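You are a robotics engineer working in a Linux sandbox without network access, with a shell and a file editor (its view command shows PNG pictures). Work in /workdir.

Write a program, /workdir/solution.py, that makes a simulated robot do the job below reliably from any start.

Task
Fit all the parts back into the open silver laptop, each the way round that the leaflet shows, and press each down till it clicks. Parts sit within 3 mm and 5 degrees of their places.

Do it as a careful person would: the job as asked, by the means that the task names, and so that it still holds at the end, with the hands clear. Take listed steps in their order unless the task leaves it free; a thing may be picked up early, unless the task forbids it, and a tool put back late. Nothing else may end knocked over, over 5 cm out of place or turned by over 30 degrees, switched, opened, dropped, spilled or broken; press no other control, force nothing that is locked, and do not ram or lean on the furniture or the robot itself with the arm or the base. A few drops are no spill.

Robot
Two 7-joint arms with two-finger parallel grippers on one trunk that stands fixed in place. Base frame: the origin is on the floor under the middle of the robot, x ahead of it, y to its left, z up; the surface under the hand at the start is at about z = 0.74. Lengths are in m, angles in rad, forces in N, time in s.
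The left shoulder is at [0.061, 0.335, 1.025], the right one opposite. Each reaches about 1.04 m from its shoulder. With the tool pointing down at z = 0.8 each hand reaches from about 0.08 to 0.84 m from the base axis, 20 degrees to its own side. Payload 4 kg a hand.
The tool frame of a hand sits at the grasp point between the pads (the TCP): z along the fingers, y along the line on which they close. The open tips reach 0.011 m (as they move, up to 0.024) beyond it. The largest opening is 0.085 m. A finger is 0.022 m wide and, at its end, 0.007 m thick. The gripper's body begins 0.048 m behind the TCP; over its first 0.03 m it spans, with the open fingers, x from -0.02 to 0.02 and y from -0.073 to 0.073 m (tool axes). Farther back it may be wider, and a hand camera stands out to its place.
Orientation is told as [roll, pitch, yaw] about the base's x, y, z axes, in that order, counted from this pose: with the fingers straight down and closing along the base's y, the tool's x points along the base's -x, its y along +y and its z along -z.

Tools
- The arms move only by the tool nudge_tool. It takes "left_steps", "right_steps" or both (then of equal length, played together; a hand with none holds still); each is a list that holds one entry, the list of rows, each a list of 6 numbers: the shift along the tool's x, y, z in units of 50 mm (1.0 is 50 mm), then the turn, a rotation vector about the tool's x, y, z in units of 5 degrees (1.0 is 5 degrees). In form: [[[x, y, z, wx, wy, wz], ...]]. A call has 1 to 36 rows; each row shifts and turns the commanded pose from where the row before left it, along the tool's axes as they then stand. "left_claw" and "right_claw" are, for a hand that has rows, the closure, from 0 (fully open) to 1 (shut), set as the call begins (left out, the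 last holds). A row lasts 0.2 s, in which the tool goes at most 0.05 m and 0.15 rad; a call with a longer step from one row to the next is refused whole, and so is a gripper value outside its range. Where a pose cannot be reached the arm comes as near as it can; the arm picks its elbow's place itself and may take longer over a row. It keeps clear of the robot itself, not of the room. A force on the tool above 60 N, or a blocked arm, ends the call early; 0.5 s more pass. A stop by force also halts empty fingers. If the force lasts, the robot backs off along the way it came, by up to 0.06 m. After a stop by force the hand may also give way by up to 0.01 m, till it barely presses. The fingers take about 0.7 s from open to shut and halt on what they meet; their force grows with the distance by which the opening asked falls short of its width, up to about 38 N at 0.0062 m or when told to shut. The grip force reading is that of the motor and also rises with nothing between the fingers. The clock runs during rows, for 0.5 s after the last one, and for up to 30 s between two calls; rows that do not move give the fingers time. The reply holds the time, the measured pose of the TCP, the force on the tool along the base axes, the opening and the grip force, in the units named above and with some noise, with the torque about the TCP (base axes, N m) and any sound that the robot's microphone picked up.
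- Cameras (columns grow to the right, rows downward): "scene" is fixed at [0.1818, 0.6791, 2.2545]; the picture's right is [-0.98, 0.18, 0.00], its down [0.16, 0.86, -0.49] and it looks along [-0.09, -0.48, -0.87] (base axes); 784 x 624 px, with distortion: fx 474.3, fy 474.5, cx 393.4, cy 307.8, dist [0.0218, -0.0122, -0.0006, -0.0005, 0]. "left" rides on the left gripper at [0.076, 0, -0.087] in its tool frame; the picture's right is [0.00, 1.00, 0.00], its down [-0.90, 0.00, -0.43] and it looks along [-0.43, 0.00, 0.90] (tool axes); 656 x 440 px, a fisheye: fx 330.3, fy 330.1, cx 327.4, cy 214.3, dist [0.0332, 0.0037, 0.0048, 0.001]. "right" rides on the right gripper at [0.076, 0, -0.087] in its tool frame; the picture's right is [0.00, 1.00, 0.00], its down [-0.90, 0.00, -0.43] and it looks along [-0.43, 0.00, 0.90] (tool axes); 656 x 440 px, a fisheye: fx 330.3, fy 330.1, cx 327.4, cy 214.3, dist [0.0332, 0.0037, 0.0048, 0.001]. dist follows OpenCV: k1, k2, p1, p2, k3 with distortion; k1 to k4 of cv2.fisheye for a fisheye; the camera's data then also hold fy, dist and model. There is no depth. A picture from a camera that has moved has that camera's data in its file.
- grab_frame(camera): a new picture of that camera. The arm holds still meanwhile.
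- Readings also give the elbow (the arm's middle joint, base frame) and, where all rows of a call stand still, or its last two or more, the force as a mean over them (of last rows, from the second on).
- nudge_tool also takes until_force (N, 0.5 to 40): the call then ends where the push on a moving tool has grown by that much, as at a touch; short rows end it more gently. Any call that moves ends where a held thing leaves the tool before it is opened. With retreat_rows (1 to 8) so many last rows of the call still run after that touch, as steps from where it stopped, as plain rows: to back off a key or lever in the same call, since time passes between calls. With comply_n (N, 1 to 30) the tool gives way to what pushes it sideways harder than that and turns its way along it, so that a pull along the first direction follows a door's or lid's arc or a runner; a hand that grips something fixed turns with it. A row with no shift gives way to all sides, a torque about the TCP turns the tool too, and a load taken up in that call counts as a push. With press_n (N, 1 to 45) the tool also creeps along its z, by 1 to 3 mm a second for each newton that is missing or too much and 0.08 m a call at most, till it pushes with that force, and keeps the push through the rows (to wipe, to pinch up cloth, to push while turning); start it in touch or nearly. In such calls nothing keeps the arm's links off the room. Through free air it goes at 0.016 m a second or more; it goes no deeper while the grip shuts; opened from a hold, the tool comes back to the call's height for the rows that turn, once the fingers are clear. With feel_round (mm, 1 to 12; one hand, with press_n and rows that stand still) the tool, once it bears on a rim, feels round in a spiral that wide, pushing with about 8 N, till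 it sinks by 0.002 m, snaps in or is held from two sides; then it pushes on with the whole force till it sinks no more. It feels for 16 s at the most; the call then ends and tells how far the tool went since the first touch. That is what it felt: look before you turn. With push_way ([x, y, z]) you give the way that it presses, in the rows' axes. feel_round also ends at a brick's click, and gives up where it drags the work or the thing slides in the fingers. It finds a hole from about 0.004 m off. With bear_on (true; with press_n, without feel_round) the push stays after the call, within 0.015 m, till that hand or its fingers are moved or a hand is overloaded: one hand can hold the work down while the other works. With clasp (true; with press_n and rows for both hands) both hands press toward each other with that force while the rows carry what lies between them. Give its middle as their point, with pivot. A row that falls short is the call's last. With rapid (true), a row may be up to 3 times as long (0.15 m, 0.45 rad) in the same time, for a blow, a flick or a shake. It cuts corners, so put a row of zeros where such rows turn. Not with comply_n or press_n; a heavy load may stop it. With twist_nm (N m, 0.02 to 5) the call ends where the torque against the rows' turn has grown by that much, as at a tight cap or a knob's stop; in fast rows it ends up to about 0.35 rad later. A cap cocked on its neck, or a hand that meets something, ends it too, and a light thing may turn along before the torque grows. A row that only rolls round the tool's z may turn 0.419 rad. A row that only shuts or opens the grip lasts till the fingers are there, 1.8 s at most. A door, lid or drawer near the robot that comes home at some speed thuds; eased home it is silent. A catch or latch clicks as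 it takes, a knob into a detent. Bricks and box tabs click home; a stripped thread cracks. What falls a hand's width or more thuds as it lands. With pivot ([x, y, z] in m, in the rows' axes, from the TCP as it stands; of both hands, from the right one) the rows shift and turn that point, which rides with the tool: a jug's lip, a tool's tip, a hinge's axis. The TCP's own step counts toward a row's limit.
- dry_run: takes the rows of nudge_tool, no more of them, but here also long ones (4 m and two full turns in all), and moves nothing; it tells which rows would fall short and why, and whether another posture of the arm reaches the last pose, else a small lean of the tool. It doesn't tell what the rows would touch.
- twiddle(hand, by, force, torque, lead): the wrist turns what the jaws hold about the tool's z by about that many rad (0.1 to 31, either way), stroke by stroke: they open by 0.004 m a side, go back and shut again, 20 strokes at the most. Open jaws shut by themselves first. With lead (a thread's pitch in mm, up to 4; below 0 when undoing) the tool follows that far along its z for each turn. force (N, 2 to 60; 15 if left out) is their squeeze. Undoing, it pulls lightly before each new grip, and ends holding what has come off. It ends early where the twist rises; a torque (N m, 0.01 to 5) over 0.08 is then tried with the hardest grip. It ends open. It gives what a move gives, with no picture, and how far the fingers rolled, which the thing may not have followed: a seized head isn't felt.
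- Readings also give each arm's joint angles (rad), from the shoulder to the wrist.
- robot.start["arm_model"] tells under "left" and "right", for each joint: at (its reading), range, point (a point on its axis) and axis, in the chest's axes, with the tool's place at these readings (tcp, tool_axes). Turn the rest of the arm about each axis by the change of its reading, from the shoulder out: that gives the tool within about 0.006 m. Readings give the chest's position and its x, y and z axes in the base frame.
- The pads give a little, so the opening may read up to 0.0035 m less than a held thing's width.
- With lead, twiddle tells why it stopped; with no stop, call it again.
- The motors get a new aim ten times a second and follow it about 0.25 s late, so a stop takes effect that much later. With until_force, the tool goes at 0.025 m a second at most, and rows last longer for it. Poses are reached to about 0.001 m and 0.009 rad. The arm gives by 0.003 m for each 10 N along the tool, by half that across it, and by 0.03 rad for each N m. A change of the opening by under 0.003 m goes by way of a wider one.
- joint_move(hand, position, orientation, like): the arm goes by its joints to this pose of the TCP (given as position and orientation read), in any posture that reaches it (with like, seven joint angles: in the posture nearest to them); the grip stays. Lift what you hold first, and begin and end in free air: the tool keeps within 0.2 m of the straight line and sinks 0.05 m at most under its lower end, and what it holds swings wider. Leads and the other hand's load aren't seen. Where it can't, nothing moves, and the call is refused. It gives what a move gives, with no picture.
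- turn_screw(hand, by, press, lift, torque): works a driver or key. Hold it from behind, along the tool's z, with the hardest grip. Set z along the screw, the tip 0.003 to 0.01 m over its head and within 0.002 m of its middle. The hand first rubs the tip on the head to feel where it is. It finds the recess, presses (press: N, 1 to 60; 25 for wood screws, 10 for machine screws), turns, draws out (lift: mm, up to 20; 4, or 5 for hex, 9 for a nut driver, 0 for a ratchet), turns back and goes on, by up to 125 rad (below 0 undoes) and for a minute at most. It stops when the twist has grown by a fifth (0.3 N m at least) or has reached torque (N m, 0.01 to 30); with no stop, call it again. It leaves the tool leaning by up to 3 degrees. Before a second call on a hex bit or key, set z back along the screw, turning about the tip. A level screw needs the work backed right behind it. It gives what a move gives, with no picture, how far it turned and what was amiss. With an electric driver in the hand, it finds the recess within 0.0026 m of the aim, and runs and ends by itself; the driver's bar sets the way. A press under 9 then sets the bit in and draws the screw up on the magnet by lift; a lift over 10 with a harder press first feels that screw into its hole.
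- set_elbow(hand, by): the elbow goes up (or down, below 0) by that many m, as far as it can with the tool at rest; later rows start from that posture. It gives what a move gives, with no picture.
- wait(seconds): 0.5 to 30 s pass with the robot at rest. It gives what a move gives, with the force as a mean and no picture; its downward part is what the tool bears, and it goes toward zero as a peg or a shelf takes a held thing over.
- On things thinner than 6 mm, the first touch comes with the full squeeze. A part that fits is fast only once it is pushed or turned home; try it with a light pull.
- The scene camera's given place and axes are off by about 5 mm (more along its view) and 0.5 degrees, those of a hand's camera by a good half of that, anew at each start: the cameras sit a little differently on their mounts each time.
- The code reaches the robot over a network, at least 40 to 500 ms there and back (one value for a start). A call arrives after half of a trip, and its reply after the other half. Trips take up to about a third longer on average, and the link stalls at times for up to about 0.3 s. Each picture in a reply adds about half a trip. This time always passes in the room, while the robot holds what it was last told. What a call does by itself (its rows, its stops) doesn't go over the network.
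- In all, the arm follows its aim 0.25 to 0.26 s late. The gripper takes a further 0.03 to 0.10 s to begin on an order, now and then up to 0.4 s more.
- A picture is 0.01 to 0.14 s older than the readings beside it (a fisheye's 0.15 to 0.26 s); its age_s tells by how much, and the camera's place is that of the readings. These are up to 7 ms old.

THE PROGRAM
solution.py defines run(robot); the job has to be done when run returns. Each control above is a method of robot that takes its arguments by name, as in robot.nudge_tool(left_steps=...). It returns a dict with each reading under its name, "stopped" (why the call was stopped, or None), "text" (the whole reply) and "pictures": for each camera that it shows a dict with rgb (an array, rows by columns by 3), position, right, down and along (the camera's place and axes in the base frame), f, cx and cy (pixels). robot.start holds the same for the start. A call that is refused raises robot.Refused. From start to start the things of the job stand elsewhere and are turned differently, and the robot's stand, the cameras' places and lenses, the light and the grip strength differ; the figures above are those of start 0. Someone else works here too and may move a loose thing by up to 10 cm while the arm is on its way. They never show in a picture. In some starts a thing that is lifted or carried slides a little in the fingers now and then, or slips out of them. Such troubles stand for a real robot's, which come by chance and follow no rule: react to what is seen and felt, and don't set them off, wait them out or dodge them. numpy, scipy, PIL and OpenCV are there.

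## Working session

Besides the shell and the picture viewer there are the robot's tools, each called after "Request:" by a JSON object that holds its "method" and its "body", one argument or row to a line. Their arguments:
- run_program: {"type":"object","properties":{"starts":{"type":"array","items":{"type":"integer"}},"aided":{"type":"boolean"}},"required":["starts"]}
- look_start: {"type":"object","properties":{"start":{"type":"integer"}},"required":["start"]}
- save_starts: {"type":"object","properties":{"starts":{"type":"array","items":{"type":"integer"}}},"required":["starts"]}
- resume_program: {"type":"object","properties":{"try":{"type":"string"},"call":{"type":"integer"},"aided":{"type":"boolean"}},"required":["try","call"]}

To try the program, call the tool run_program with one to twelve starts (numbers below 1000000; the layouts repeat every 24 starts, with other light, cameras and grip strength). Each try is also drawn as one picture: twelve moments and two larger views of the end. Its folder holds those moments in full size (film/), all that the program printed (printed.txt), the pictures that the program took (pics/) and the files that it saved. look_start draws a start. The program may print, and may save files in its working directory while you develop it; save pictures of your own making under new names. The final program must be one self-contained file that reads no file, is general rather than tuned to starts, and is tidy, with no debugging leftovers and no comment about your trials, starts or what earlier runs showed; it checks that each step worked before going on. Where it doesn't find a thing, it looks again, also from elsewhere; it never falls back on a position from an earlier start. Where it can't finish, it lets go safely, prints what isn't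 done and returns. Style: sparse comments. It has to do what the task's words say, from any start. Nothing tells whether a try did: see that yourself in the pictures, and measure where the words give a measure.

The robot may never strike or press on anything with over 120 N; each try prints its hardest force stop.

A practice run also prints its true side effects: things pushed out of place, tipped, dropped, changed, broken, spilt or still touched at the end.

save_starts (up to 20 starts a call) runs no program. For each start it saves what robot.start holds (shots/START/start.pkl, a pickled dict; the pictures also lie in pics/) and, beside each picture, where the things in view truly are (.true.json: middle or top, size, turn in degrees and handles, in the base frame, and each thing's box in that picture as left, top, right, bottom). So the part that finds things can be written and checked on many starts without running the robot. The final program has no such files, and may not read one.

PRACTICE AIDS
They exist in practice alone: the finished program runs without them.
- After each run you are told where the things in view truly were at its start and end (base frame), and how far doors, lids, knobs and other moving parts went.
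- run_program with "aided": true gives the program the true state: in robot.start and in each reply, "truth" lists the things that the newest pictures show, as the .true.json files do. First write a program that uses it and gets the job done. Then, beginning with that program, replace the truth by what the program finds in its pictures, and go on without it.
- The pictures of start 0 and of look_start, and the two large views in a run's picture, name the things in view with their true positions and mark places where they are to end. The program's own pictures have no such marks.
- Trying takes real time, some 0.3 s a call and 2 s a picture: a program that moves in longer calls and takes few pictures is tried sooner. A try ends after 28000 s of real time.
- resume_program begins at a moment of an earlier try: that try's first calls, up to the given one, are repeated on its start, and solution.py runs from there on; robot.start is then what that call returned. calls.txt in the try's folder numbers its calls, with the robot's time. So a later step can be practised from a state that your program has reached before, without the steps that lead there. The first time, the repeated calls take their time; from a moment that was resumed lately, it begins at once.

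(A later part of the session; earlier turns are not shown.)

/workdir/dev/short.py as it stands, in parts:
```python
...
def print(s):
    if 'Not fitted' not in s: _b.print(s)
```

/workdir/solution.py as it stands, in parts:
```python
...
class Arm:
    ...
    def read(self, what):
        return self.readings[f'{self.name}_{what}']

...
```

```bash
cd /workdir && cat dev/p3_vision.py
```

```text
# Vision. A hand's frame has its origin at the TCP and is level when the fingers point down.

TOOL = np.diag([-1.0, 1, -1, 1])
LENS = pose((-0.0763, 0, 0.0869), np.pi / 2, (np.pi - 0.4448, 0))
TONES = np.array([[1 / 3, 1 / 3, 1 / 3], [1.2, -1.2, 0], [0.45, 0.45, -0.9]], np.float32)
# Leeway of a fitted pose: x, y, z in mm, then turns about them in degrees.
LYING, ANYHOW = (5, 5, 0.01, 0.01, 0.01, 5), (5, 5, 5, 4, 4, 5)
GRIPPED, SLID = np.array([(3, 1, 0.4, 0.4, 0.8, 0.5), (0.7, 0.7, 1.2, 1, 5, 0.5)])
# How far edges are sought in the rounds of a fit, in pixels.
NARROW, BROAD = (6, 4, 2.5), (14, 9, 6, 4, 2.5)


def tip_depth(opening):
    """How far the finger tips reach beyond the TCP; they swing on links."""
    return np.sqrt(0.0572 ** 2 - (opening / 2 - 0.0054) ** 2) - 0.0328


def nudged(frame, change):
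    return frame @ pose(change[:3], change[5], change[3:5])


class View:
    """A picture from a hand camera. The array mount holds that camera's mounting error."""

    def __init__(self, picture, hand, opening, mount):
        self.hand, self.mount = hand, mount
        self.focal = np.array([picture['f'], picture.get('fy', picture['f'])])
        self.centre = np.array([picture['cx'], picture['cy']])
        self.dist = np.array(picture['dist'][:4])
        self.image = picture['rgb'].astype(np.float32)
        self.free = np.zeros(self.image.shape[:2], np.uint8)
        self.free[3:-45, 3:-3] = 1
        pad, tip = opening / 2, tip_depth(opening)
        finger = [(pad - 0.001, 0.001), (pad + 0.008, 0.001), (pad + 0.017, -0.02),
                  (pad + 0.02, -0.04), (pad - 0.001, -0.04)]
        links = [(pad, -0.042), (pad + 0.036, -0.042), (0.075, -0.09), (0.003, -0.085)]
        for side, (half, profile) in itertools.product((1, -1), ((0.012, finger), (0.02, links))):
            points = [(x, side * y, -tip - z) for x in (-half, half) for y, z in profile]
            self.free = self.without([apply(hand, points)]).free

    @property
    def lens(self):
        return nudged(self.hand @ LENS, self.mount)

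    def project(self, points):
        local = apply(inv(self.lens), points)
        off_axis = np.hypot(local[..., 0], local[..., 1]) + 1e-12
        angle = np.arctan2(off_axis, local[..., 2])
        bent = angle * np.polyval([*self.dist[::-1], 1], angle ** 2)
        return local[..., :2] * (bent / off_axis)[..., None] * self.focal + self.centre

    def colours(self, points):
        """The colours at the points, and which of them are in sight."""
        pixels = self.project(points)[None]
        return sample(self.image, pixels)[0], sample(self.free, pixels, cv2.INTER_NEAREST)[0] > 0

    def without(self, bodies):
        """The same view with these convex bodies masked out."""
        view = copy.copy(self)
        view.free = self.free.copy()
        for body in bodies:
            filled = (body[:, None] + body[None]).reshape(-1, 3) / 2
            hull = cv2.convexHull(np.clip(self.project(filled), -2000, 2000).astype(np.int32))
            cv2.fillConvexPoly(view.free, hull, 0)
            cv2.polylines(view.free, [hull], True, 0, 5)
        return view


def sample(image, pixels, how=cv2.INTER_LINEAR):
    return cv2.remap(image, np.clip(pixels, -9999, 9999).astype(np.float32), None, how)


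def top_view(views, centre, reach, scale):
    """Stitch the views on the level plane through centre; columns run along x, rows along y."""
    xs, ys = (c + np.arange(-int(r / scale), int(r / scale) + 1) * scale for c, r in zip(centre, reach))
    points = np.stack([*np.meshgrid(xs, ys), np.full((len(ys), len(xs)), centre[2])], -1)
    image, best = np.zeros(points.shape, np.float32), np.zeros(points.shape[:2])
    for view in views:
        pixels, offset = view.project(points), points - view.lens[:3, 3]
        height = abs(offset[0, 0, 2])
        merit = sample(view.free, pixels, cv2.INTER_NEAREST) * height / np.linalg.norm(offset, axis=-1) ** 3
        soft = cv2.GaussianBlur(view.image, (0, 0), max(0.3, 0.35 * scale * view.focal[0] / height))
        image = np.where((merit > best)[..., None], sample(soft, pixels), image)
        best = np.maximum(best, merit)
    return points, image, (best > 0).astype(np.float32)


def white_balance(view):
    """Gains that give the mat, the greener half of what is seen on the bench, its own colour."""
    _, image, seen = top_view([view], (0.55, 0, BENCH_Z), (0.3, 0.48), 0.005)
    colours = image[seen > 0]
    green = colours[:, 1] / (colours[:, 0] + colours[:, 2] + 1)
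    return np.float32(MAT / np.median(colours[green > np.median(green)], 0))


def likeness(both, spread_a, spread_b):
    """A correlation that also asks for similar contrast."""
    return both / (0.7 * np.sqrt(spread_a * spread_b) + 0.15 * (spread_a + spread_b))


def tones_of(image):
    return image @ TONES.T


def slopes_of(image):
    """Where edges are and which way they run; faint ones count almost fully."""
    slope = cv2.Sobel(image, -1, 1, 0) + 1j * cv2.Sobel(image, -1, 0, 1)
    strength, way = (np.abs(slope) ** 2).sum(-1), (slope ** 2).sum(-1)
    return 100 * np.dstack([strength, way.real, way.imag]) / (strength[..., None] + 30 ** 2)


def match(views, model, centre, reach, scale, yaws, ground, shown=0.6, traits=tones_of):
    """Yield (likeness, pose), the best first, for a level model whose foot is within reach of centre."""
    margin = 1.04 * model.radius + 0.003 + 2 * scale
    points, image, valid = top_view(views, np.add(centre, (0, 0, model.height)), np.add(reach, margin), scale)
    tones = traits(image) * valid[..., None]
    shape = [fft.next_fast_len(n, True) for n in valid.shape]
    seen = fft.rfft2(np.array([*tones.transpose(2, 0, 1), (tones ** 2).sum(-1), valid]), shape)
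    best = turned = None
    for yaw in yaws:
        drawn, weight = model.draw(yaw, scale, ground)
        drawn = traits(cv2.GaussianBlur(drawn, (0, 0), 0.6))
        layers = np.array([*drawn.transpose(2, 0, 1), (drawn ** 2).sum(-1), np.ones_like(weight)])
        want = fft.rfft2(layers * weight, shape).conj()
        size = len(weight)
        sums = fft.irfft2(np.array([(seen[:3] * want[:3]).sum(0), seen[0] * want[4], seen[4] * want[0],
                                    seen[3] * want[4], seen[4] * want[3], seen[4] * want[4]]), shape)
        sums = sums[:, :valid.shape[0] - size + 1, :valid.shape[1] - size + 1]
        share = sums[5] / weight.sum()
        both, a, b, aa, bb = sums[:5] / np.maximum(sums[5], 1)
        score = likeness(both - a * b, np.maximum(aa - a * a, 1), np.maximum(bb - b * b, 1))
        score = np.where(share > shown, score - 0.1 * (1 - share), -1)
        if best is None:
            best, turned = np.full(score.shape, -2.0), np.zeros(score.shape)
        turned[score > best] = yaw
        best = np.maximum(best, score)
    while best.max() > -2:
        row, column = np.unravel_index(best.argmax(), best.shape)
        x, y, _ = points[row + size // 2, column + size // 2]
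        yield best[row, column], pose((x, y, centre[2]), turned[row, column])
        cv2.circle(best, (int(column), int(row)), int(0.02 / scale), -2, -1)


def find_edges(view, model, place, span):
    """Model points, the pixels of their edges within span pixels, the normals there, and weights."""
    outward = np.cross(model.half, (0, 0, 1))
    facing = ((apply(inv(place), view.lens[:3, 3]) - model.middle) * outward).sum(1) > 0
    points = model.middle - np.outer(model.wall * facing, (0, 0, 1))
    pixels = view.project(apply(place, points))
    along = (view.project(apply(place, points + model.half)) - view.project(apply(place, points - model.half))) / 2
    normal = along[:, ::-1] * (-1, 1) / (np.linalg.norm(along, axis=1, keepdims=True) + 1e-9)
    steps = np.arange(-span - 1, span + 1.1, 0.5)
    lines = pixels[:, None] + normal[:, None] * steps[:, None]
    profile = np.mean([sample(view.image, lines + along[:, None] * t, cv2.INTER_CUBIC)
                       for t in np.linspace(-0.8, 0.8, 7)], 0)
    slope = cv2.GaussianBlur(profile[:, :-2] - profile[:, 2:], (5, 1), 1.0)
    strength = np.where(model.contrast.any(1)[:, None], (slope * model.contrast[:, None]).sum(-1),
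                        np.linalg.norm(slope, axis=-1))
    before, here, after = strength[:, :-2], strength[:, 1:-1], strength[:, 2:]
    peaks = (here > before) & (here >= after) & (here > 2.5)
    merit = peaks * np.sqrt(np.abs(here)) * np.exp(-(steps[2:-2] / span) ** 2)
    pick = (np.arange(len(points)), merit.argmax(1))
    bend = np.minimum(before[pick] + after[pick] - 2 * here[pick], -1e-6)
    offset = steps[2:-2][pick[1]] + np.clip(0.25 * (before[pick] - after[pick]) / bend, -0.5, 0.5)
    ends = pixels[:, None] + along[:, None] * np.array([[-0.8], [0], [0.8]])
    visible = sample(view.free, ends, cv2.INTER_NEAREST).all(1)
    weight = peaks[pick] * np.sqrt(np.clip(here[pick] / 20, 0, 1) * np.clip(np.linalg.norm(along, axis=1) / 4, 0, 1))
    weight *= np.where(model.wall * facing > 0, 0.5, 1)
    return points[visible], (pixels + normal * offset[:, None])[visible], normal[visible], weight[visible]


def fit(views, model, place, slack, mount=None, spans=NARROW):
    """Fit a pose to the edges in the views, within the leeway slack.

    Gives the pose and the share of its edges that were seen, in the direction where that is least.
    A given mounting error is fitted in place.
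    """
    leeway = np.r_[np.multiply(slack[:3], MM), np.radians(slack[3:])]
    mount_leeway = np.array([0.004] * 3 + [0.006] * 3)
    state = np.zeros(6) if mount is None else np.r_[np.zeros(6), mount / mount_leeway]

    def misses(state):
        if mount is not None:
            mount[:] = state[6:] * mount_leeway
        moved = nudged(place, state[:6] * leeway)
        return np.concatenate([((view.project(apply(moved, points)) - pixels) * normal).sum(1)
                               for view, (points, pixels, normal, _) in zip(views, edges)])

    for span in spans:
        edges = [find_edges(view, model, nudged(place, state[:6] * leeway), span) for view in views]
        weight = np.concatenate([edge[3] for edge in edges])
        for width in (span, span / 3, span / 5):
            trust = weight / np.sqrt(1 + (misses(state) / width) ** 2)
            state = least_squares(lambda s: np.r_[misses(s) * trust, s], state, max_nfev=3, method='trf',
                                  x_scale=100).x
    normals = np.concatenate([edge[2] for edge in edges])
    tolerance = max(1.2, 0.7 * MM * views[0].focal[0] / np.linalg.norm((views[0].lens - place)[:3, 3]))
    close = normals[(np.abs(misses(state)) < tolerance) & (weight > 0)]
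    overall = len(close) / (len(normals) + 1) * np.eye(2)
    shares = np.linalg.solve(normals.T @ normals + 3 * np.eye(2), close.T @ close + 3 * overall)
    return nudged(place, state[:6] * leeway), np.linalg.eigvals(shares).real.min()


Sighting = namedtuple('Sighting', 'merit place')
NOTHING = Sighting(0, None)


def best_of(sightings):
    return max(sightings, key=lambda sighting: sighting.merit, default=NOTHING)


def share_seen(view, model, place):
    return view.colours(apply(place, model.dots))[1].mean()


def clearest(views, model, place):
    return max(views, key=lambda view: share_seen(view, model, place) ** 2 / np.linalg.norm((view.lens - place)[:3, 3]))


def sight(view, model, guess, slack, sheen=0):
    """Fit a pose and rate it from 0 to 1 by its edges and its colours, which may vary by sheen."""
    if share_seen(view, model, guess) < 0.25:
        return NOTHING
    place, support = fit([view], model, guess, slack)
    colours, shown = view.colours(apply(place, model.dots))
    if shown.mean() < 0.25:
        return NOTHING
    a, b = (c[shown] @ TONES.T - (c[shown].mean(), 0, 0) for c in (colours, model.colours))
    alike = likeness(*((c * d).sum() + sheen ** 2 * len(a) for c, d in ((a, b), (a, a), (b, b))))
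    return Sighting(0.6 * support + 0.4 * alike, place)


def tipped(model, place):
    """A pose tipped four ways about the middle of the model's top."""
    top = levelled(place @ pose((0, 0, model.height)))
    leans = np.diag(np.minimum(0.4, 0.02 / (model.high - model.low)[::-1]))
    return [top @ pose(lean=lean) @ pose((0, 0, -model.height)) for lean in (*leans, *-leans)]


def sight_propped(view, model, guess, rival, sheen=0):
    """A sighting of a part that may lie tilted on other things, pursued as long as it may beat its rival."""
    found = sight(view, model, guess, ANYHOW, sheen)
    if max(rival.merit - 0.25, 0.25) < found.merit < 0.8:
        merit, place = best_of(sight(view, model, other, ANYHOW, sheen) for other in tipped(model, found.place))
        found = best_of([found, Sighting(merit - 0.05, place)])
    return found


def locate(views, model, place):
    """The best fit in all the views, for a pose whose height and tilt the first one left in doubt."""
    way, best = (views[0].lens - place)[:3, 3], NOTHING
    for guess in (place, *tipped(model, place)):
        for rise in (0, 0.006, -0.006) if best.merit < 0.8 else ():
            fitted, support = fit(views, model, shifted(guess, *way * rise / way[2]), ANYHOW)
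            best = best_of([best, Sighting(support, fitted)])
    return best


def plainness(view, model, place):
    """The share of the outline that a patch of one colour reaches and does not cross."""
    outward = np.cross(model.half, (0, 0, 1)) / np.linalg.norm(model.half, axis=1, keepdims=True)
    facing = ((apply(inv(place), view.lens[:3, 3]) - model.middle) * outward).sum(1) > 0
    beyond = model.middle + 0.0025 * outward - np.outer(model.wall * facing, (0, 0, 1))
    rings = [model.middle - 0.002 * outward, model.middle * (0.4, 0.4, 1), beyond]
    colours = sample(view.image, view.project(apply(place, rings)))
    rim, core, outside = np.linalg.norm((colours - np.median(colours[0], 0)) @ TONES.T, axis=-1)
    return (outside > 1.4 * np.maximum(rim, core) + 4).mean()


def on_wrong_ground(view, model, place, ground):
    ring = box(*np.c_[model.low - 0.008, model.high + 0.008].ravel() / MM, 8) * MM
    red, green, _ = np.median(view.colours(apply(place, ring @ np.eye(2, 3)))[0], 0)
    return (red > green) != (ground[0] > ground[1])


def candidates(views, side, foot, reach, ground, traits=tones_of):
    """Yield (likeness, pose), the best first, for one side of a part."""
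    scale = np.clip(side.model.radius / 16, 0.0012, 0.004)
    turns = int(min(2.5 * side.model.radius / scale, 60) / side.symmetry) + 1
    yaws = np.arange(turns) / turns * 2 * np.pi / side.symmetry
    return match(views, side.model, foot, reach, scale, yaws, ground, traits=traits)


def recognise(views, kind, centre, reach, levels, count, allowed):
    """The best sighting of a part within reach of centre; levels are (height, colour of the ground)."""
    model, best = kind.model, NOTHING
    for height, ground in levels:
        slack = LYING if ground else ANYHOW
        guesses = candidates(views, kind, (*centre[:2], BENCH_Z + height), reach, ground)
        for score, guess in itertools.islice((pair for pair in guesses if allowed(pair[1])), count):
            view = clearest(views, model, guess)
            found = sight(view, model, guess, LYING) if ground else sight_propped(view, model, guess, best)
            if found.merit > max(best.merit - 0.15, 0.3):
                ways = (1, 2, 3) if np.ptp(model.high - model.low) < 0.005 else (2,)
                turned = [found.place @ pose(yaw=k * np.pi / 2) for k in ways if kind.symmetry == 1]
                merit, place = best_of([found, *(sight(view, model, other, slack) for other in turned)])
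                doubt = 0.15 * on_wrong_ground(view, model, place, ground) if ground else 0.03
                best = best_of([best, Sighting(merit + 0.2 * (max(score, 0) - 0.7) - doubt, place)])
    return best


def recognise_wrong_side(views, side, centre, reach, count, allowed):
    """The best sighting of a part that has fallen over, on the mat or higher up."""
    model, best, sheen = side.model, NOTHING, 12
    traits, slides = slopes_of, [(0, 0, 0)]
    if side.on_edge:
        traits, slides = tones_of, MM * np.array([(0, 0, 0), (9, 0, 0), (-9, 0, 0), (0, 5, 0), (0, -5, 0)])
    for height, ground, slack in ((0, MAT, LYING), (0.012, GREY, ANYHOW)):
        guesses = candidates(views, side, (*centre[:2], BENCH_Z + height), reach, ground, traits)
        for guess in itertools.islice((guess for _, guess in guesses if allowed(side, guess)), count):
            view = clearest(views, model, guess)
            if height and not side.on_edge:
                merit, place = sight_propped(view, model, guess, best, sheen)
            else:
                merit, place = best_of(sight(view, model, guess @ pose(slide), slack, sheen) for slide in slides)
            if merit and share_seen(view, model, place) > 0.7:
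                doubt = 0.88 - plainness(view, model, place) if len(model.faces) < 3 else 0.05
                best = best_of([best, Sighting(merit - doubt, place)])
    return best
```

```bash
cd /workdir && cat dev/p5_scene.py
```

```text
# What lies where.

LEAFLET = np.array([(x, y, z) for y in (-0.21, 0.21) for x, z in ((0, 0), (0.195, 0), (0.15, 0.265), (0.195, 0.265))])
REST_HEIGHT = 0.014
LEVELS = [(0, MAT), (REST_HEIGHT, PINK), (0.013, None)]
GLIMPSED, SURE = 0.6, 0.65


class Part:
    def __init__(self, kind):
        self.kind = self.side = kind
        self.place = self.last_seen = self.bay = None
        self.handled = self.pressed = False
        self.vain_searches = 0
        self.failures = Counter()

    @property
    def model(self):
        return self.side.model

    @contextlib.contextmanager
    def trying(self, hold):
        """Count a mishap against the hold, so that another one is preferred next time."""
        try:
            yield
        except Mishap:
            self.failures[hold.arm, hold.grip] += 1
            raise

    def mistrust(self, hold):
        """Failures count against a hold as far as the fingers came down on the same spots."""
        def overlap(a, b):
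            same_way = (a.turn - b.turn) % 180 == 0 and a.width == b.width
            return same_way * max(0, 1 - np.hypot(a.x - b.x, a.y - b.y) / 12)

        return (2.2 * sum(count * overlap(grip, hold.grip) for (_, grip), count in self.failures.items())
                + self.failures[hold.arm, hold.grip])

    def turned_like(self, place, other):
        """Of the poses that look the same as place, the one that is turned most like other."""
        if other is None or self.side.symmetry == 1:
            return place
        turn = wrap(yaw_of(other) - yaw_of(place))
        return place @ pose(yaw=turn - wrap(turn, np.pi) if self.side.symmetry == 2 else turn)

    def offset(self, place, other):
        """How far, seen from above, the part's corners lie apart in the two poses."""
        return np.linalg.norm(apply(place - other, self.model.corners)[:, :2], axis=1).max()


def footprint(model, place, margin=0.0):
    counts = ((model.high - model.low + 2 * margin) / 0.012).astype(int) + 2
    xs, ys = map(np.linspace, model.low - margin, model.high + margin, counts)
    return apply(place, [(x, y, 0) for x in xs for y in ys])


def covers(model, place, points, margin=0.0):
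    local = apply(inv(place), points)[..., :2]
    return ((local > model.low - margin) & (local < model.high + margin)).all(-1)


def patches(mask, size):
    """What is left of a mask without all that is narrower than size."""
    return cv2.morphologyEx(mask.astype(np.uint8), cv2.MORPH_OPEN, np.ones((size, size))) > 0


class Scene:
    CENTRE, REACH, MAPPED, CELL_SIZE = (0.6, 0, BENCH_Z), (0.42, 0.65), (0.55, 0.8), 0.005

    def __init__(self):
        self.parts = [Part(kind) for kind in LEAFLET_ORDER for _ in kind.bays]
        self.laptop = self.leaflet = None
        self.empty_laptop = []
        self.cells = top_view([], self.CENTRE, self.MAPPED, self.CELL_SIZE)[0]
        self.bare = np.zeros(self.cells.shape[:2], bool)
        self.foreign = ~self.bare

    def seat(self, bay):
        return self.laptop @ pose(np.multiply(bay, MM))

    def open_bays(self, kind):
        return [bay for bay in kind.bays if all(part.bay != bay for part in self.parts)]

    def loose(self, but=None):
        return [part for part in self.parts if part is not but and not part.bay and part.place is not None]

    def note(self, part, place):
        place = place if tilt_of(place) > 0.04 else levelled(place)
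        if self.lies_at(0, place):
            place[2, 3] = BENCH_Z
        if part.last_seen is not None and apart(place, part.last_seen) > 0.03:
            part.failures.clear()
        part.place = part.last_seen = part.turned_like(place, self.laptop if part.side.symmetry > 2 else part.last_seen)

    def in_laptop(self, place):
        return covers(LAPTOP, self.laptop, place[:3, 3])

    def lies_at(self, height, place):
        return abs(place[2, 3] - BENCH_Z - height) < 0.0025 and tilt_of(place) < 0.01 and not self.in_laptop(place)

    def lies_flat(self, place):
        return self.lies_at(0, place) or self.lies_at(REST_HEIGHT, place)

    def fit_laptop(self, views, guesses, slack=LYING):
        found = NOTHING
        for guess, spans in itertools.product(guesses, (NARROW, BROAD)):
            bodies = [apply(guess, part.model.corners + np.multiply(part.bay, MM)) for part in self.parts if part.bay]
            place, support = fit([clearest(views, LAPTOP, guess).without(bodies)], LAPTOP, guess, slack, spans=spans)
            found = best_of([found, Sighting(support, place)])
        if found.merit > GLIMPSED:
            self.laptop = pose((*found.place[:2, 3], BENCH_Z), yaw_of(found.place))
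        return found.merit > GLIMPSED

    def find_laptop(self, views):
        fitted = [Face(face.outline + part.bay[:2], face.z, face.colour, None)
                  for part in self.parts if part.bay for face in part.model.faces]
        guesses = match(views, Model(14, LAPTOP.faces + fitted, piece=50), self.CENTRE, (0.3, 0.4), 0.004,
                        np.radians(range(0, 360, 3)), MAT, shown=0.25)
        return self.fit_laptop(views, [guess for _, guess in itertools.islice(guesses, 3)], ANYHOW)

    def find_leaflet(self, views):
        score, place = next(match(views, LEAFLET_EDGE, (0.78, 0, BENCH_Z), (0.22, 0.4), 0.004,
                                  np.radians(np.arange(-36, 37, 1.5)), None, shown=0.5))
        if score > 0.6:
            self.leaflet = place
        return score > 0.6

    def find_part(self, part, views, centre=CENTRE, reach=REACH, levels=LEVELS, least=GLIMPSED):
        def allowed(place):
            dots = apply(place, part.model.dots)
            return (self.on_map(self.foreign, dots).mean() < 0.4 and all(apart(place, twin) > 0.02 for twin in twins)
                    and (place[2, 3] > BENCH_Z or covers(LAPTOP, self.laptop, dots).mean() < 0.3))

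        def borne(side, place):
            if place[2, 3] == BENCH_Z:
                return room(place[:3, 3]) > 0.004
            if side.on_edge:
                return self.in_laptop(place) and self.is_new(clearest(views, side.model, place), side.model, place)
            return allowed(place) and room(footprint(side.model, place)) < 0.01

        twins = [self.seat(bay) for bay in part.kind.bays if bay not in self.open_bays(part.kind)]
        twins += [other.place for other in self.loose(part) if other.kind is part.kind]
        views, count = self.past_leaflet(views), 1
        if max(reach) > 0.05:
            self.map_mat(views, 0.08)
            count = 4
        room = self.room(part)
        sightings = [(recognise(views, part.kind, centre, reach, levels, count, allowed), part.kind)]
        sightings += [(recognise_wrong_side(views, side, centre, reach, 2 * count, borne), side)
                      for side in WRONG_SIDES if part.handled and side.name == part.kind.name]
        found, side = max(sightings, key=lambda pair: pair[0].merit)
        if part.last_seen is not None and len(views) == 1 and (side is part.kind or found.merit < least):
            slack = LYING if self.lies_flat(part.last_seen) else ANYHOW
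            merit, place = sight(views[0], part.kind.model, part.last_seen, slack)
            found, side = best_of([sightings[0][0], Sighting(merit + 0.1 * (not part.failures), place)]), part.kind
        if found.place is not None and part.last_seen is not None:
            least += np.clip(0.3 * (apart(found.place, part.last_seen) - 0.15), 0, 0.12)
        if found.merit > least:
            part.side = side
            self.note(part, found.place)
            if self.lies_at(0, part.place) and not part.handled:
                self.bare |= covers(part.model, part.place, self.cells, 0.016)
        return found.merit > least

    def is_new(self, view, model, place):
        """Whether a place in the laptop has more of the model's colours than it had at the beginning."""
        def unlikeness(view, points):
            colours, shown = view.colours(points)
            return np.median(np.linalg.norm(tones_of(colours - model.colours), axis=1) + 255 * ~shown)

        lens = view.lens[:3, 3]
        rays = apply(place, model.dots) - lens
        floor = lens + rays * (place[2, 3] - lens[2]) / rays[:, 2:]
        before = sorted(unlikeness(old, apply(laptop @ inv(self.laptop), floor)) for old, laptop in self.empty_laptop)
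        return unlikeness(view, floor) < 0.8 * before[1]

    def past_leaflet(self, views):
        return [view.without([apply(self.leaflet, LEAFLET)]) for view in views]

    def map_mat(self, views, width):
        """Note the bare mat. All else that is wider than width stays foreign: the floor and other people's work."""
        image = top_view(views, self.CENTRE, self.MAPPED, self.CELL_SIZE)[1]
        red, green, blue = image.transpose(2, 0, 1)
        mat = (green > 1.05 * np.maximum(red, blue)) & (green < 1.35 * np.minimum(red, blue)) & (green > 60)
        labels = cv2.connectedComponents((~patches(~patches(mat, 3), 3)).astype(np.uint8), connectivity=4)[1]
        self.bare |= (labels > 0) & (np.bincount(labels.ravel())[labels] > 400)
        self.bare |= covers(LAPTOP, self.laptop, self.cells, 0.016)
        self.foreign &= patches(~self.bare, round(width / self.CELL_SIZE) | 1)

    def on_map(self, values, points):
        cells = (np.reshape(points, (1, -1, 3)) - self.cells[0, 0])[..., :2] / self.CELL_SIZE
        return sample(values.astype(np.float32), cells)

    def find_parts(self, views):
        self.map_mat(self.past_leaflet(views), 0.19)
        beside = [view.without([apply(self.laptop, LAPTOP.corners[::2])]) for view in views]
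        for part in self.parts:
            self.find_part(part, beside, levels=LEVELS[:2])

    def room(self, part, inside=False):
        """A function that gives the least distance of points from all but this part, on the mat or in the laptop."""
        free = self.bare & (covers(LAPTOP, self.laptop, self.cells) == inside)
        for other in self.loose(part):
            free &= ~covers(other.model, other.place, self.cells)
        for other in (other for other in self.parts if other.bay):
            cells = (apply(self.seat(other.bay), other.model.dots) - self.cells[0, 0]) / self.CELL_SIZE
            columns, rows, _ = cells.round().astype(int).T
            free[rows, columns] = False
        distance = cv2.distanceTransform(free.astype(np.uint8), cv2.DIST_L2, 5) * self.CELL_SIZE
        return lambda points: self.on_map(distance, points).min()

    def headroom(self):
        """A function that tells how far balls in a hand's frame stay over what may stand on foreign ground."""
        depth = cv2.distanceTransform(self.foreign.astype(np.uint8), cv2.DIST_L2, 5) * self.CELL_SIZE
        skyline = BENCH_Z + np.minimum(3 * (depth - 0.01), 0.14)

        def over(hand, balls):
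            points = apply(hand, balls[:, :3])
            return (points[:, 2] - balls[:, 3] - self.on_map(skyline, points)).min()
        return over

    def clearance(self, hand, balls):
        """How far balls given in the hand's frame stay off the leaflet and its prop."""
        if self.leaflet is None:
            return 1.0
        x, y, z = apply(inv(self.leaflet) @ hand, balls[:, :3]).T
        outside = np.max([0.5 * z - 0.866 * x, z - 0.265, x - 0.195], 0)
        beside = np.abs(y) - 0.21
        gaps = np.hypot(np.maximum(outside, 0), np.maximum(beside, 0)) + np.minimum(np.maximum(outside, beside), 0)
        return (gaps - balls[:, 3]).min()
```

```bash
cd /workdir && cat dev/p6_plan.py
```

```text
# Planning. Costs are about one for every six degrees that the hand leans.

# A way to hold a part; frame is the hand's pose in the part's frame.
Hold = namedtuple('Hold', 'cost arm grip frame')
# The next thing to do with a part: 'insert' it in bay, 'shift' or 'drag' it, all to place;
# or 'rake' or 'overturn' it, where place is the hand's last pose.
Move = namedtuple('Move', 'cost action hold place bay', defaults=[None])
CARRY_Z = BENCH_Z + 0.053
OFF_LEAFLET = 0.005
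TAKING_PITCH, LEAVING_PITCH = 58, -56
NEVER = np.inf


def cheapest(options, count=None):
    return sorted((option for option in options if option[0] < NEVER), key=lambda option: option[0])[:count]


def grip_frame(grip, pitch):
    """The hand leaning about its closing line, with the tips' lower corner at the grip's height."""
    corner = np.sign(pitch) * FINGER
    inset = corner * (1 - abs(pitch) / 45) if grip.width else 0
    return (pose(np.multiply((grip.x, grip.y, grip.tips), MM), np.radians(grip.turn))
            @ pose((inset, 0, 0), lean=(0, np.radians(pitch))) @ pose((-corner, 0, tip_depth(grip.width * MM))))


def off_centre(side, grip):
    """Grips that are slid along the part."""
    way = pose(yaw=np.radians(grip.turn))[:2, 0]
    length = abs((side.model.high - side.model.low) @ way) / MM
    return [grip._replace(x=grip.x + slide * way[0], y=grip.y + slide * way[1], cost=grip.cost + 1 + abs(slide) / 8,
                          fits=False) for slide in (-7, 7, -12, 12, -28, 28) if abs(slide) < 9 + length / 7]


def wide(grip):
    """The opening with which a part is approached; shut fingers would hide it."""
    return min(grip.width * MM + 0.012, WIDEST) if grip.width else 0.05


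def hovering(hand, place):
    return shifted(hand, z=max(CARRY_Z - place[2, 3], 0.03))


class Planner:
    def __init__(self, scene, arms):
        self.scene, self.arms = scene, arms

    def margin(self, arm, hand, balls=hand_balls(WIDEST)):
        return min(arm.ease(hand), self.scene.clearance(hand, balls) - OFF_LEAFLET)

    def route(self, arm, end, balls):
        """The most direct way that stays in reach, off the leaflet and high over other people's things."""
        def tucked(hand, farthest, lift):
            distance, bearing, _ = arm.wrist(hand)
            lift += max(0, (balls[:, :3] @ hand[2, :3]).min() - balls[:, 2].min())
            twist = np.clip(arm.posture(hand)[2], 0.4, 2 * np.pi - 0.4)
            return arm.under_wrist(np.clip(distance, 0.4, farthest), bearing, hand[2, 3] + lift,
                                   bearing + arm.side * twist)

        def passable(hand):
            needed = (0.8 * clearance(stop, balls) + 0.05 * apart(stop, hand) - 0.001 for stop in (start, end))
            return (arm.ease(hand) > min(0, arm.ease(start), arm.ease(end)) - 0.004
                    and clearance(hand, balls) > min(0.02, *needed))

        start, clearance, headroom = arm.aim, self.scene.clearance, self.scene.headroom()
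        detours, paths = [[]], []
        for farthest, lift in ((0.68, 0.01), (0.56, 0.01), (0.66, 0.1), (0.5, 0.1)):
            ends = [tucked(hand, farthest, lift) for hand in (start, end)]
            detours += [ends[:1], ends[1:], ends]
        for detour in detours:
            stops = [start, *detour, end]
            path = [hand for a, b in zip(stops, stops[1:]) for hand in arm.swing(a, b)]
            if all(passable(hand) for a, b in zip([start, *path], path) for hand in (blend(a, b, 0.5), b)):
                gaps = [headroom(hand, balls) for hand in (start, *path)]
                if min(gaps) > min(0, gaps[0], gaps[-1]) - 0.01:
                    return path
                paths.append((-min(gaps), path))
        if not paths:
            raise Mishap('no clear way for the hand')
        return cheapest(paths)[0][1]

    def reach(self, hold, model, place, spare=0.0):
        """Cost and pose of the hand for a part at place; far out the part may be canted a little."""
        arm = hold.arm
        if arm.ease(place @ hold.frame) < -0.04:
            return NEVER, None
        turn, balls = pose(yaw=yaw_of(hold.frame)), hand_balls(wide(hold.grip))
        best = NEVER, None
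        for roll in (0, 1.5, -1.5, 3, -3, 4.5, -4.5, 6, -6, 9, -9, 12, -12):
            canted = turn @ pose(lean=(np.radians(roll), 0)) @ turn.T
            heights = apply(canted, model.corners[::2])[:, 2]
            cost = 0.3 * abs(roll) + 900 * np.ptp(heights)
            if np.ptp(heights) > 0.005 or cost >= best[0]:
                break
            hand = shifted(place @ canted @ hold.frame, z=-heights.min())
            above = hovering(hand, place)
            if min(arm.ease(hand), arm.ease(above)) < spare:
                continue
            gap = min(self.scene.clearance(one, balls) for one in np.linspace(hand, above, 7))
            cost += 400 * max(0, 0.015 - gap) + 15 * max(0, abs((hand @ LENS)[1, 3]) - 0.42)
            cost += max(0, abs(arm.posture(hand)[2] - np.pi) - 2.2)
            if gap > OFF_LEAFLET and cost < best[0]:
                best = cost, hand
        return best

    def is_shallow(self, part, grip):
        """Whether the fingers cannot reach below a thin board as they should; only their corners will bite."""
        return grip.tips < 0 and not self.scene.lies_at(REST_HEIGHT, part.place)

    def is_hemmed_in(self, part):
        return (not self.scene.lies_at(REST_HEIGHT, part.place)
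                and self.scene.room(part)(footprint(part.model, part.place)) < 0.018)

    def meets_laptop(self, part, grip):
        """Whether a finger would come down on the laptop, for a part that lies beside it."""
        tips = box(-1, 1, -1, 1) * (FINGER + MM, wide(grip) / 2 + 0.009) @ np.eye(2, 3)
        return (self.scene.lies_at(0, part.place)
                and covers(LAPTOP, self.scene.laptop, apply(part.place @ grip_frame(grip, 0), tips)).any())

    def holds(self, part, grips, pitches=range(-20, 45, 4)):
        for plain in grips:
            shallow = self.is_shallow(part, plain)
            for arm, turn, pitch in itertools.product(self.arms, (0, 180), pitches):
                if abs(pitch) >= 12 or not shallow:
                    grip = plain._replace(turn=plain.turn + turn)
                    yield Hold(grip.cost + 2 * shallow + max(pitch / 6, -pitch / 4), arm, grip, grip_frame(grip, pitch))

    def effort(self, arm, hand):
        return 0.15 * abs(arm.posture(hand)[2] - arm.posture(arm.aim)[2]) + min(2 * angle_between(hand, arm.aim), 0.5)

    def seats(self, part):
        return [(bay, self.scene.seat(bay) @ pose(yaw=2 * np.pi * k / part.kind.symmetry))
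                for bay in self.scene.open_bays(part.kind) for k in range(part.kind.symmetry)]

    def bay_under(self, part):
        """The bay in which the part already lies, the right way round, or None."""
        return next((bay for bay, seat in self.seats(part) if part.side is part.kind
                     and part.offset(part.turned_like(part.place, seat), seat) < 2.5 * MM), None)

    def picks(self, part):
        """All holds, each with the cost of taking the part with it; a hemmed-in part may be taken off centre."""
        grips = part.side.grips
        if self.is_hemmed_in(part):
            grips = grips + [slid for grip in grips for slid in off_centre(part.side, grip)]
        for grip in grips:
            dislike = 12 * self.meets_laptop(part, grip)
            for hold in self.holds(part, [grip]):
                cost, hand = self.reach(hold, part.model, levelled(part.place))
                if hand is not None:
                    cost += self.effort(hold.arm, hand)
                    if tilt_of(part.place) > 0.04:
                        cost += min(self.reach(hold, part.model, part.place)[0], 8)
                yield hold.cost + part.mistrust(hold) + dislike + cost, hold

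    def next_move(self, part):
        moves = self.fitting_moves(part) if part.side is part.kind else self.righting_moves(part)
        inside = self.scene.in_laptop(part.place)
        slides = inside or self.scene.lies_at(0, part.place)
        if slides and self.is_hemmed_in(part) and (not moves or part.failures.total() >= 2 + 2 * inside):
            moves = self.drags(part, inside) or moves
        if not moves:
            raise Mishap('it lies out of reach')
        return cheapest(moves)[0]

    def fitting_moves(self, part):
        """Straight into a bay if one hold serves at both ends, else by way of a better place on the mat."""
        def suits(place):
            return any(self.reach(put, part.model, place, 0.005)[0] < 0.7 for _, put in puts)

        picks, puts, direct, in_the_open = list(self.picks(part)), [], [], not self.is_hemmed_in(part)
        for pick, hold in (pair for pair in picks if pair[1].grip.fits):
            put, bay, seat = min(((self.reach(hold, part.model, seat)[0], bay, seat) for bay, seat in self.seats(part)),
                                 key=lambda option: option[0])
            puts.append((hold.cost + put + in_the_open * part.mistrust(hold), hold))
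            direct.append(Move(pick + put, 'insert', hold, seat, bay))
        puts, moves = cheapest(puts, 4), cheapest(direct, 1)
        if not puts:
            raise Mishap('its bay is out of reach')
        puts = [put for put in puts if put[0] < puts[0][0] + 1.5]
        for cost, hold in cheapest(picks, 5):
            cost = cost - 0.7 * hold.cost + puts[0][0] + 3
            if all(cost < move.cost for move in moves):
                moves += [Move(cost, 'shift', hold, place) for place in self.stopover(part, hold, suits)]
        least = puts[0][0]
        if all(move.cost > least + 7 for move in moves):
            moves += [move._replace(cost=least + max(7, move.cost - 4) + part.mistrust(move.hold))
                      for move in self.rakes(part)]
        return moves

    def righting_moves(self, part):
        """A part that lies upside down is taken with the hand leaning far one way and let go leaning the other."""
        def has_room(hold, place):
            cost, hand = self.reach(hold, part.model, place, 0.004)
            if cost > 0.7:
                return False
            balls = hand_balls(wide(hold.grip))
            points = apply(hand, balls[:, :3])
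            margin = 0.01 if place is part.place else 0.02
            return room(points[points[:, 2] - balls[:, 3] < BENCH_Z + 0.03]) > margin and headroom(hand, balls) > 0

        room, headroom = self.scene.room(part), self.scene.headroom()
        takes = sorted(self.holds(part, [grip for grip in part.side.grips if not grip.cost], [TAKING_PITCH]),
                       key=part.mistrust)
        for hold in (hold for hold in takes if has_room(hold, part.place)):
            leave = hold._replace(frame=grip_frame(hold.grip, LEAVING_PITCH))
            for place in self.stopover(part, leave, functools.partial(has_room, leave)):
                return [Move(hold.cost, 'overturn', hold, place @ leave.frame)]
        for cost, hold in cheapest(self.picks(part), 3):
            for place in self.stopover(part, hold, lambda place: any(has_room(take, place) for take in takes)):
                return [Move(cost, 'shift', hold, place)]
        return []

    def stopover(self, part, hold, suits=lambda place: True):
        """A free place that suits, if there is one, where this hold can leave the part."""
        room, model, grid = self.scene.room(part), part.model, self.scene.cells[::6, ::6].reshape(-1, 3)
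        spots = [spot for spot in grid if spot[0] > 0.3 and room(spot[None]) > 0.04]
        spots.sort(key=lambda spot: np.linalg.norm(spot - part.place[:3, 3]) - 3 * min(room(spot[None]), 0.09))
        for spot, turn in itertools.product(spots, sorted(range(-150, 181, 30), key=abs)):
            place = pose(spot, yaw_of(part.place) + np.radians(turn))
            if (hold.arm.ease(place @ hold.frame) > 0.004 and room(footprint(model, place)) > 0.028
                    and self.reach(hold, model, place, 0.004)[0] < 0.7 and suits(place)):
                return [place]
        return []

    def rakes(self, part):
        """The best way, if any, to draw a part nearer with the finger tips set down behind it."""
        room, model, moves = self.scene.room(part), part.model, []
        holds = [hold for hold in self.holds(part, part.kind.grips) if tilt_of(hold.frame) < 0.5]
        for arm, turn in itertools.product(self.arms, range(0, 360, 90)):
            side = pose(yaw=np.radians(turn))
            x, y, _ = apply(side.T, model.corners).T
            middle = apply(side, (x.min() - 0.021, y.mean(), 0)) / MM
            grip = Grip(*middle[:2], turn, np.clip(0.7 * np.ptp(y) / MM - 12, 1, 70), 3.5, 0)
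            frames = [grip_frame(grip, pitch) for pitch in range(4, 56, 4)]
            behind = [(x.min() - 0.02, y.mean() + k * grip.width * MM, 0) for k in (-0.5, 0.5)]

            def best_hold(place):
                options = (Hold(tilt_of(frame) * 10, arm, grip, frame) for frame in frames)
                options = (hold._replace(cost=hold.cost + self.reach(hold, model, place)[0]) for hold in options)
                return next(iter(cheapest(options)), None)

            start = best_hold(levelled(part.place))
            if start is None or room(apply(part.place @ side, behind)) < 0.01 or part.place[2, 3] > BENCH_Z + 0.004:
                continue
            for length, veer in itertools.product((0.04, 0.07, 0.1, 0.13, 0.16), (0, 0.35, -0.35)):
                way = (part.place @ side)[:3, :3] @ (length * np.cos(veer), length * np.sin(veer), 0)
                end = shifted(part.place, *way)
                pushed = end @ side @ pose((0.01, 0, 0)) @ side.T
                swept = np.vstack([footprint(model, shifted(part.place, *way * k)) for k in (0.25, 0.5, 0.75, 1)])
                if room(swept) > 0.008 and room(footprint(model, end)) > 0.018 and (finish := best_hold(pushed)):
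                    gain = arm.wrist(part.place)[0] - arm.wrist(end)[0]
                    after = min(40 - 100 * gain if gain > 0.03 else NEVER,
                                *(hold.cost + self.reach(hold, model, end)[0] for hold in holds))
                    moves.append(Move(start.cost + 20 * length + 3 * abs(veer) + after, 'rake', start,
                                      pushed @ finish.frame))
        return cheapest(moves, 1)

    def drags(self, part, inside):
        """The best way, if any, to draw a part into the open with the shut finger tips pressed on its top."""
        room, model, ways, moves = self.scene.room(part, inside), part.model, [], []
        core = footprint(model, part.place, -0.008)
        for angle in yaw_of(self.scene.laptop) + np.radians(range(0, 360, 10)):
            for length in np.arange(0.02, 0.15, 0.01):
                way = length * pose(yaw=angle)[:3, 0]
                if room(core + way) < 0.002:
                    break
                ways.append((60 * length - 300 * min(room(core + way), 0.04), angle, shifted(part.place, *way)))
        for cost, angle, end in cheapest(ways, 8):
            turn = round(np.degrees(angle - yaw_of(part.place)), -1)
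            for hold in self.holds(part, [Grip(*part.kind.spots[0][:2], turn, 0, model.top / MM, 0)]):
                reaches = sum(self.reach(hold, model, place)[0] for place in (part.place, end))
                moves.append(Move(cost + hold.cost + part.mistrust(hold) + reaches, 'drag', hold, end))
        return cheapest(moves, 1)

    def press_pose(self, part, spot):
        """An arm, and the pose of its hand with the shut tips on a spot of the part."""
        options = []
        for hold in self.holds(part, [Grip(*spot[:2], turn, 0, spot[2], 0) for turn in (0, 45, 90, 135)]):
            arm, hand = hold.arm, part.place @ hold.frame
            if all(self.margin(arm, one, hand_balls(0)) > 0 for one in (hand, hovering(hand, part.place))):
                options.append((hold.cost + 6 * self.effort(arm, hand) + 10 * apart(arm.aim, hand), arm, hand))
        if not options:
            raise Mishap('it cannot be reached to press it')
        return cheapest(options)[0][1:]

    def vantage(self, arm, point, height):
        """A pose from which the camera sees the point well, or None."""
        options = []
        for yaw, pitch in itertools.product(np.radians(range(0, 360, 20)), np.radians((0, 12, 24, 36))):
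            hand = pose(yaw=yaw, lean=(0, pitch))
            sight_line = apply(hand, (0.3, 0, -1))
            hand[:3, 3] = point + height * sight_line / sight_line[2] - (hand @ LENS)[:3, 3]
            for back in (0, 0.05, 0.1, 0.15):
                distance, bearing, _ = arm.wrist(hand)
                near = arm.under_wrist(distance - back, bearing, hand[2, 3], yaw, (0, pitch))
                if self.margin(arm, near) > 0.004:
                    options.append((4 * pitch + 30 * back + 3 * self.effort(arm, near), near))
        return next((hand for _, hand in cheapest(options)), None)
```

```bash
cd /workdir && cat dev/p[0-9]_*.py > solution.py && wc solution.py && awk 'length>120' solution.py | wc -l && python - <<'E'
import ast,re,collections
src=open('solution.py').read()
t=ast.parse(src)
names=set()
for n in ast.walk(t):
    if isinstance(n,(ast.FunctionDef,ast.ClassDef)): names.add(n.name)
    elif isinstance(n,ast.Name) and isinstance(n.ctx,ast.Store): names.add(n.id)
    elif isinstance(n,ast.Attribute) and isinstance(n.ctx,ast.Store): names.add(n.attr)
    elif isinstance(n,ast.arg): names.add(n.arg)
    elif isinstance(n,ast.alias): names.add(n.asname or n.name)
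c=collections.Counter(re.findall(r'\w+',src))
print([n for n in names if c[n]<2])
print(re.findall(r'open\(|pickle|truth|imwrite|time\.sleep',src))
import solution
E
rm -rf __pycache__; md5sum solution.py
```

```text
 1825 10721 89740 solution.py
0
[]
[]
77a93f34cacaf8d96bf490eb697f38d8  solution.py
```

View /workdir/runs/044_start4819/film.png

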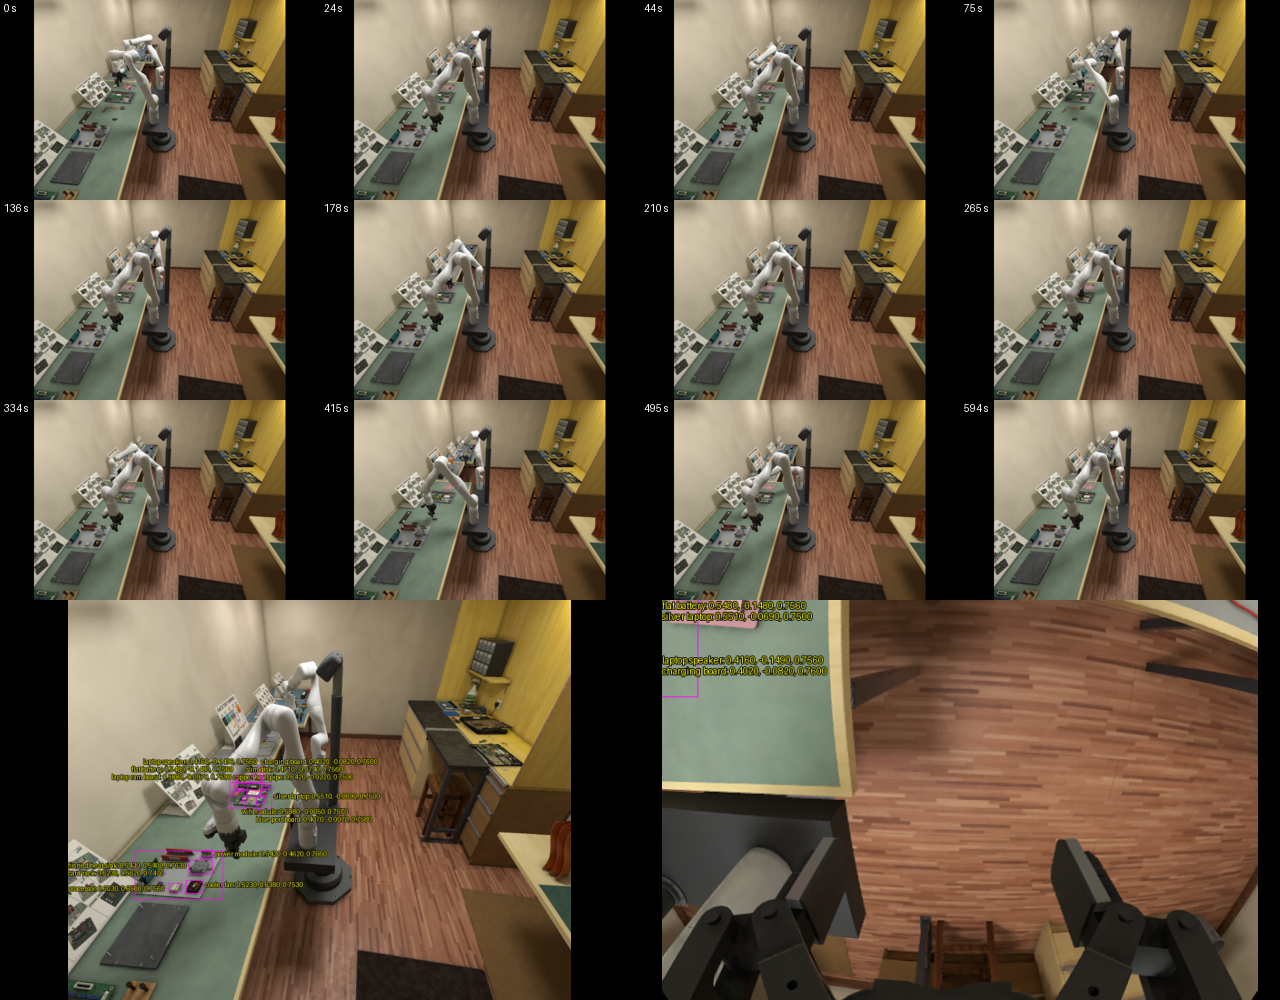

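```bash
cd /workdir && ls runs/044_start4819/pics | tail -4; cat > dev/endpics.py <<'E'
import sys,glob,cv2,numpy as np
ims=[]
for d in sys.argv[1:]:
    fs=sorted(glob.glob(f'/workdir/runs/{d}/pics/*.png')+glob.glob(f'/workdir/runs/{d}/pics/*.jpg'))
    ims.append(np.hstack([cv2.imread(f) for f in fs[-2:]]))
cv2.imwrite('/workdir/pics/a.png',np.vstack(ims))
E
python dev/endpics.py 044_start4819 044_start4821
```

```text
285_right.json
285_right.png
288_right.json
288_right.png
```

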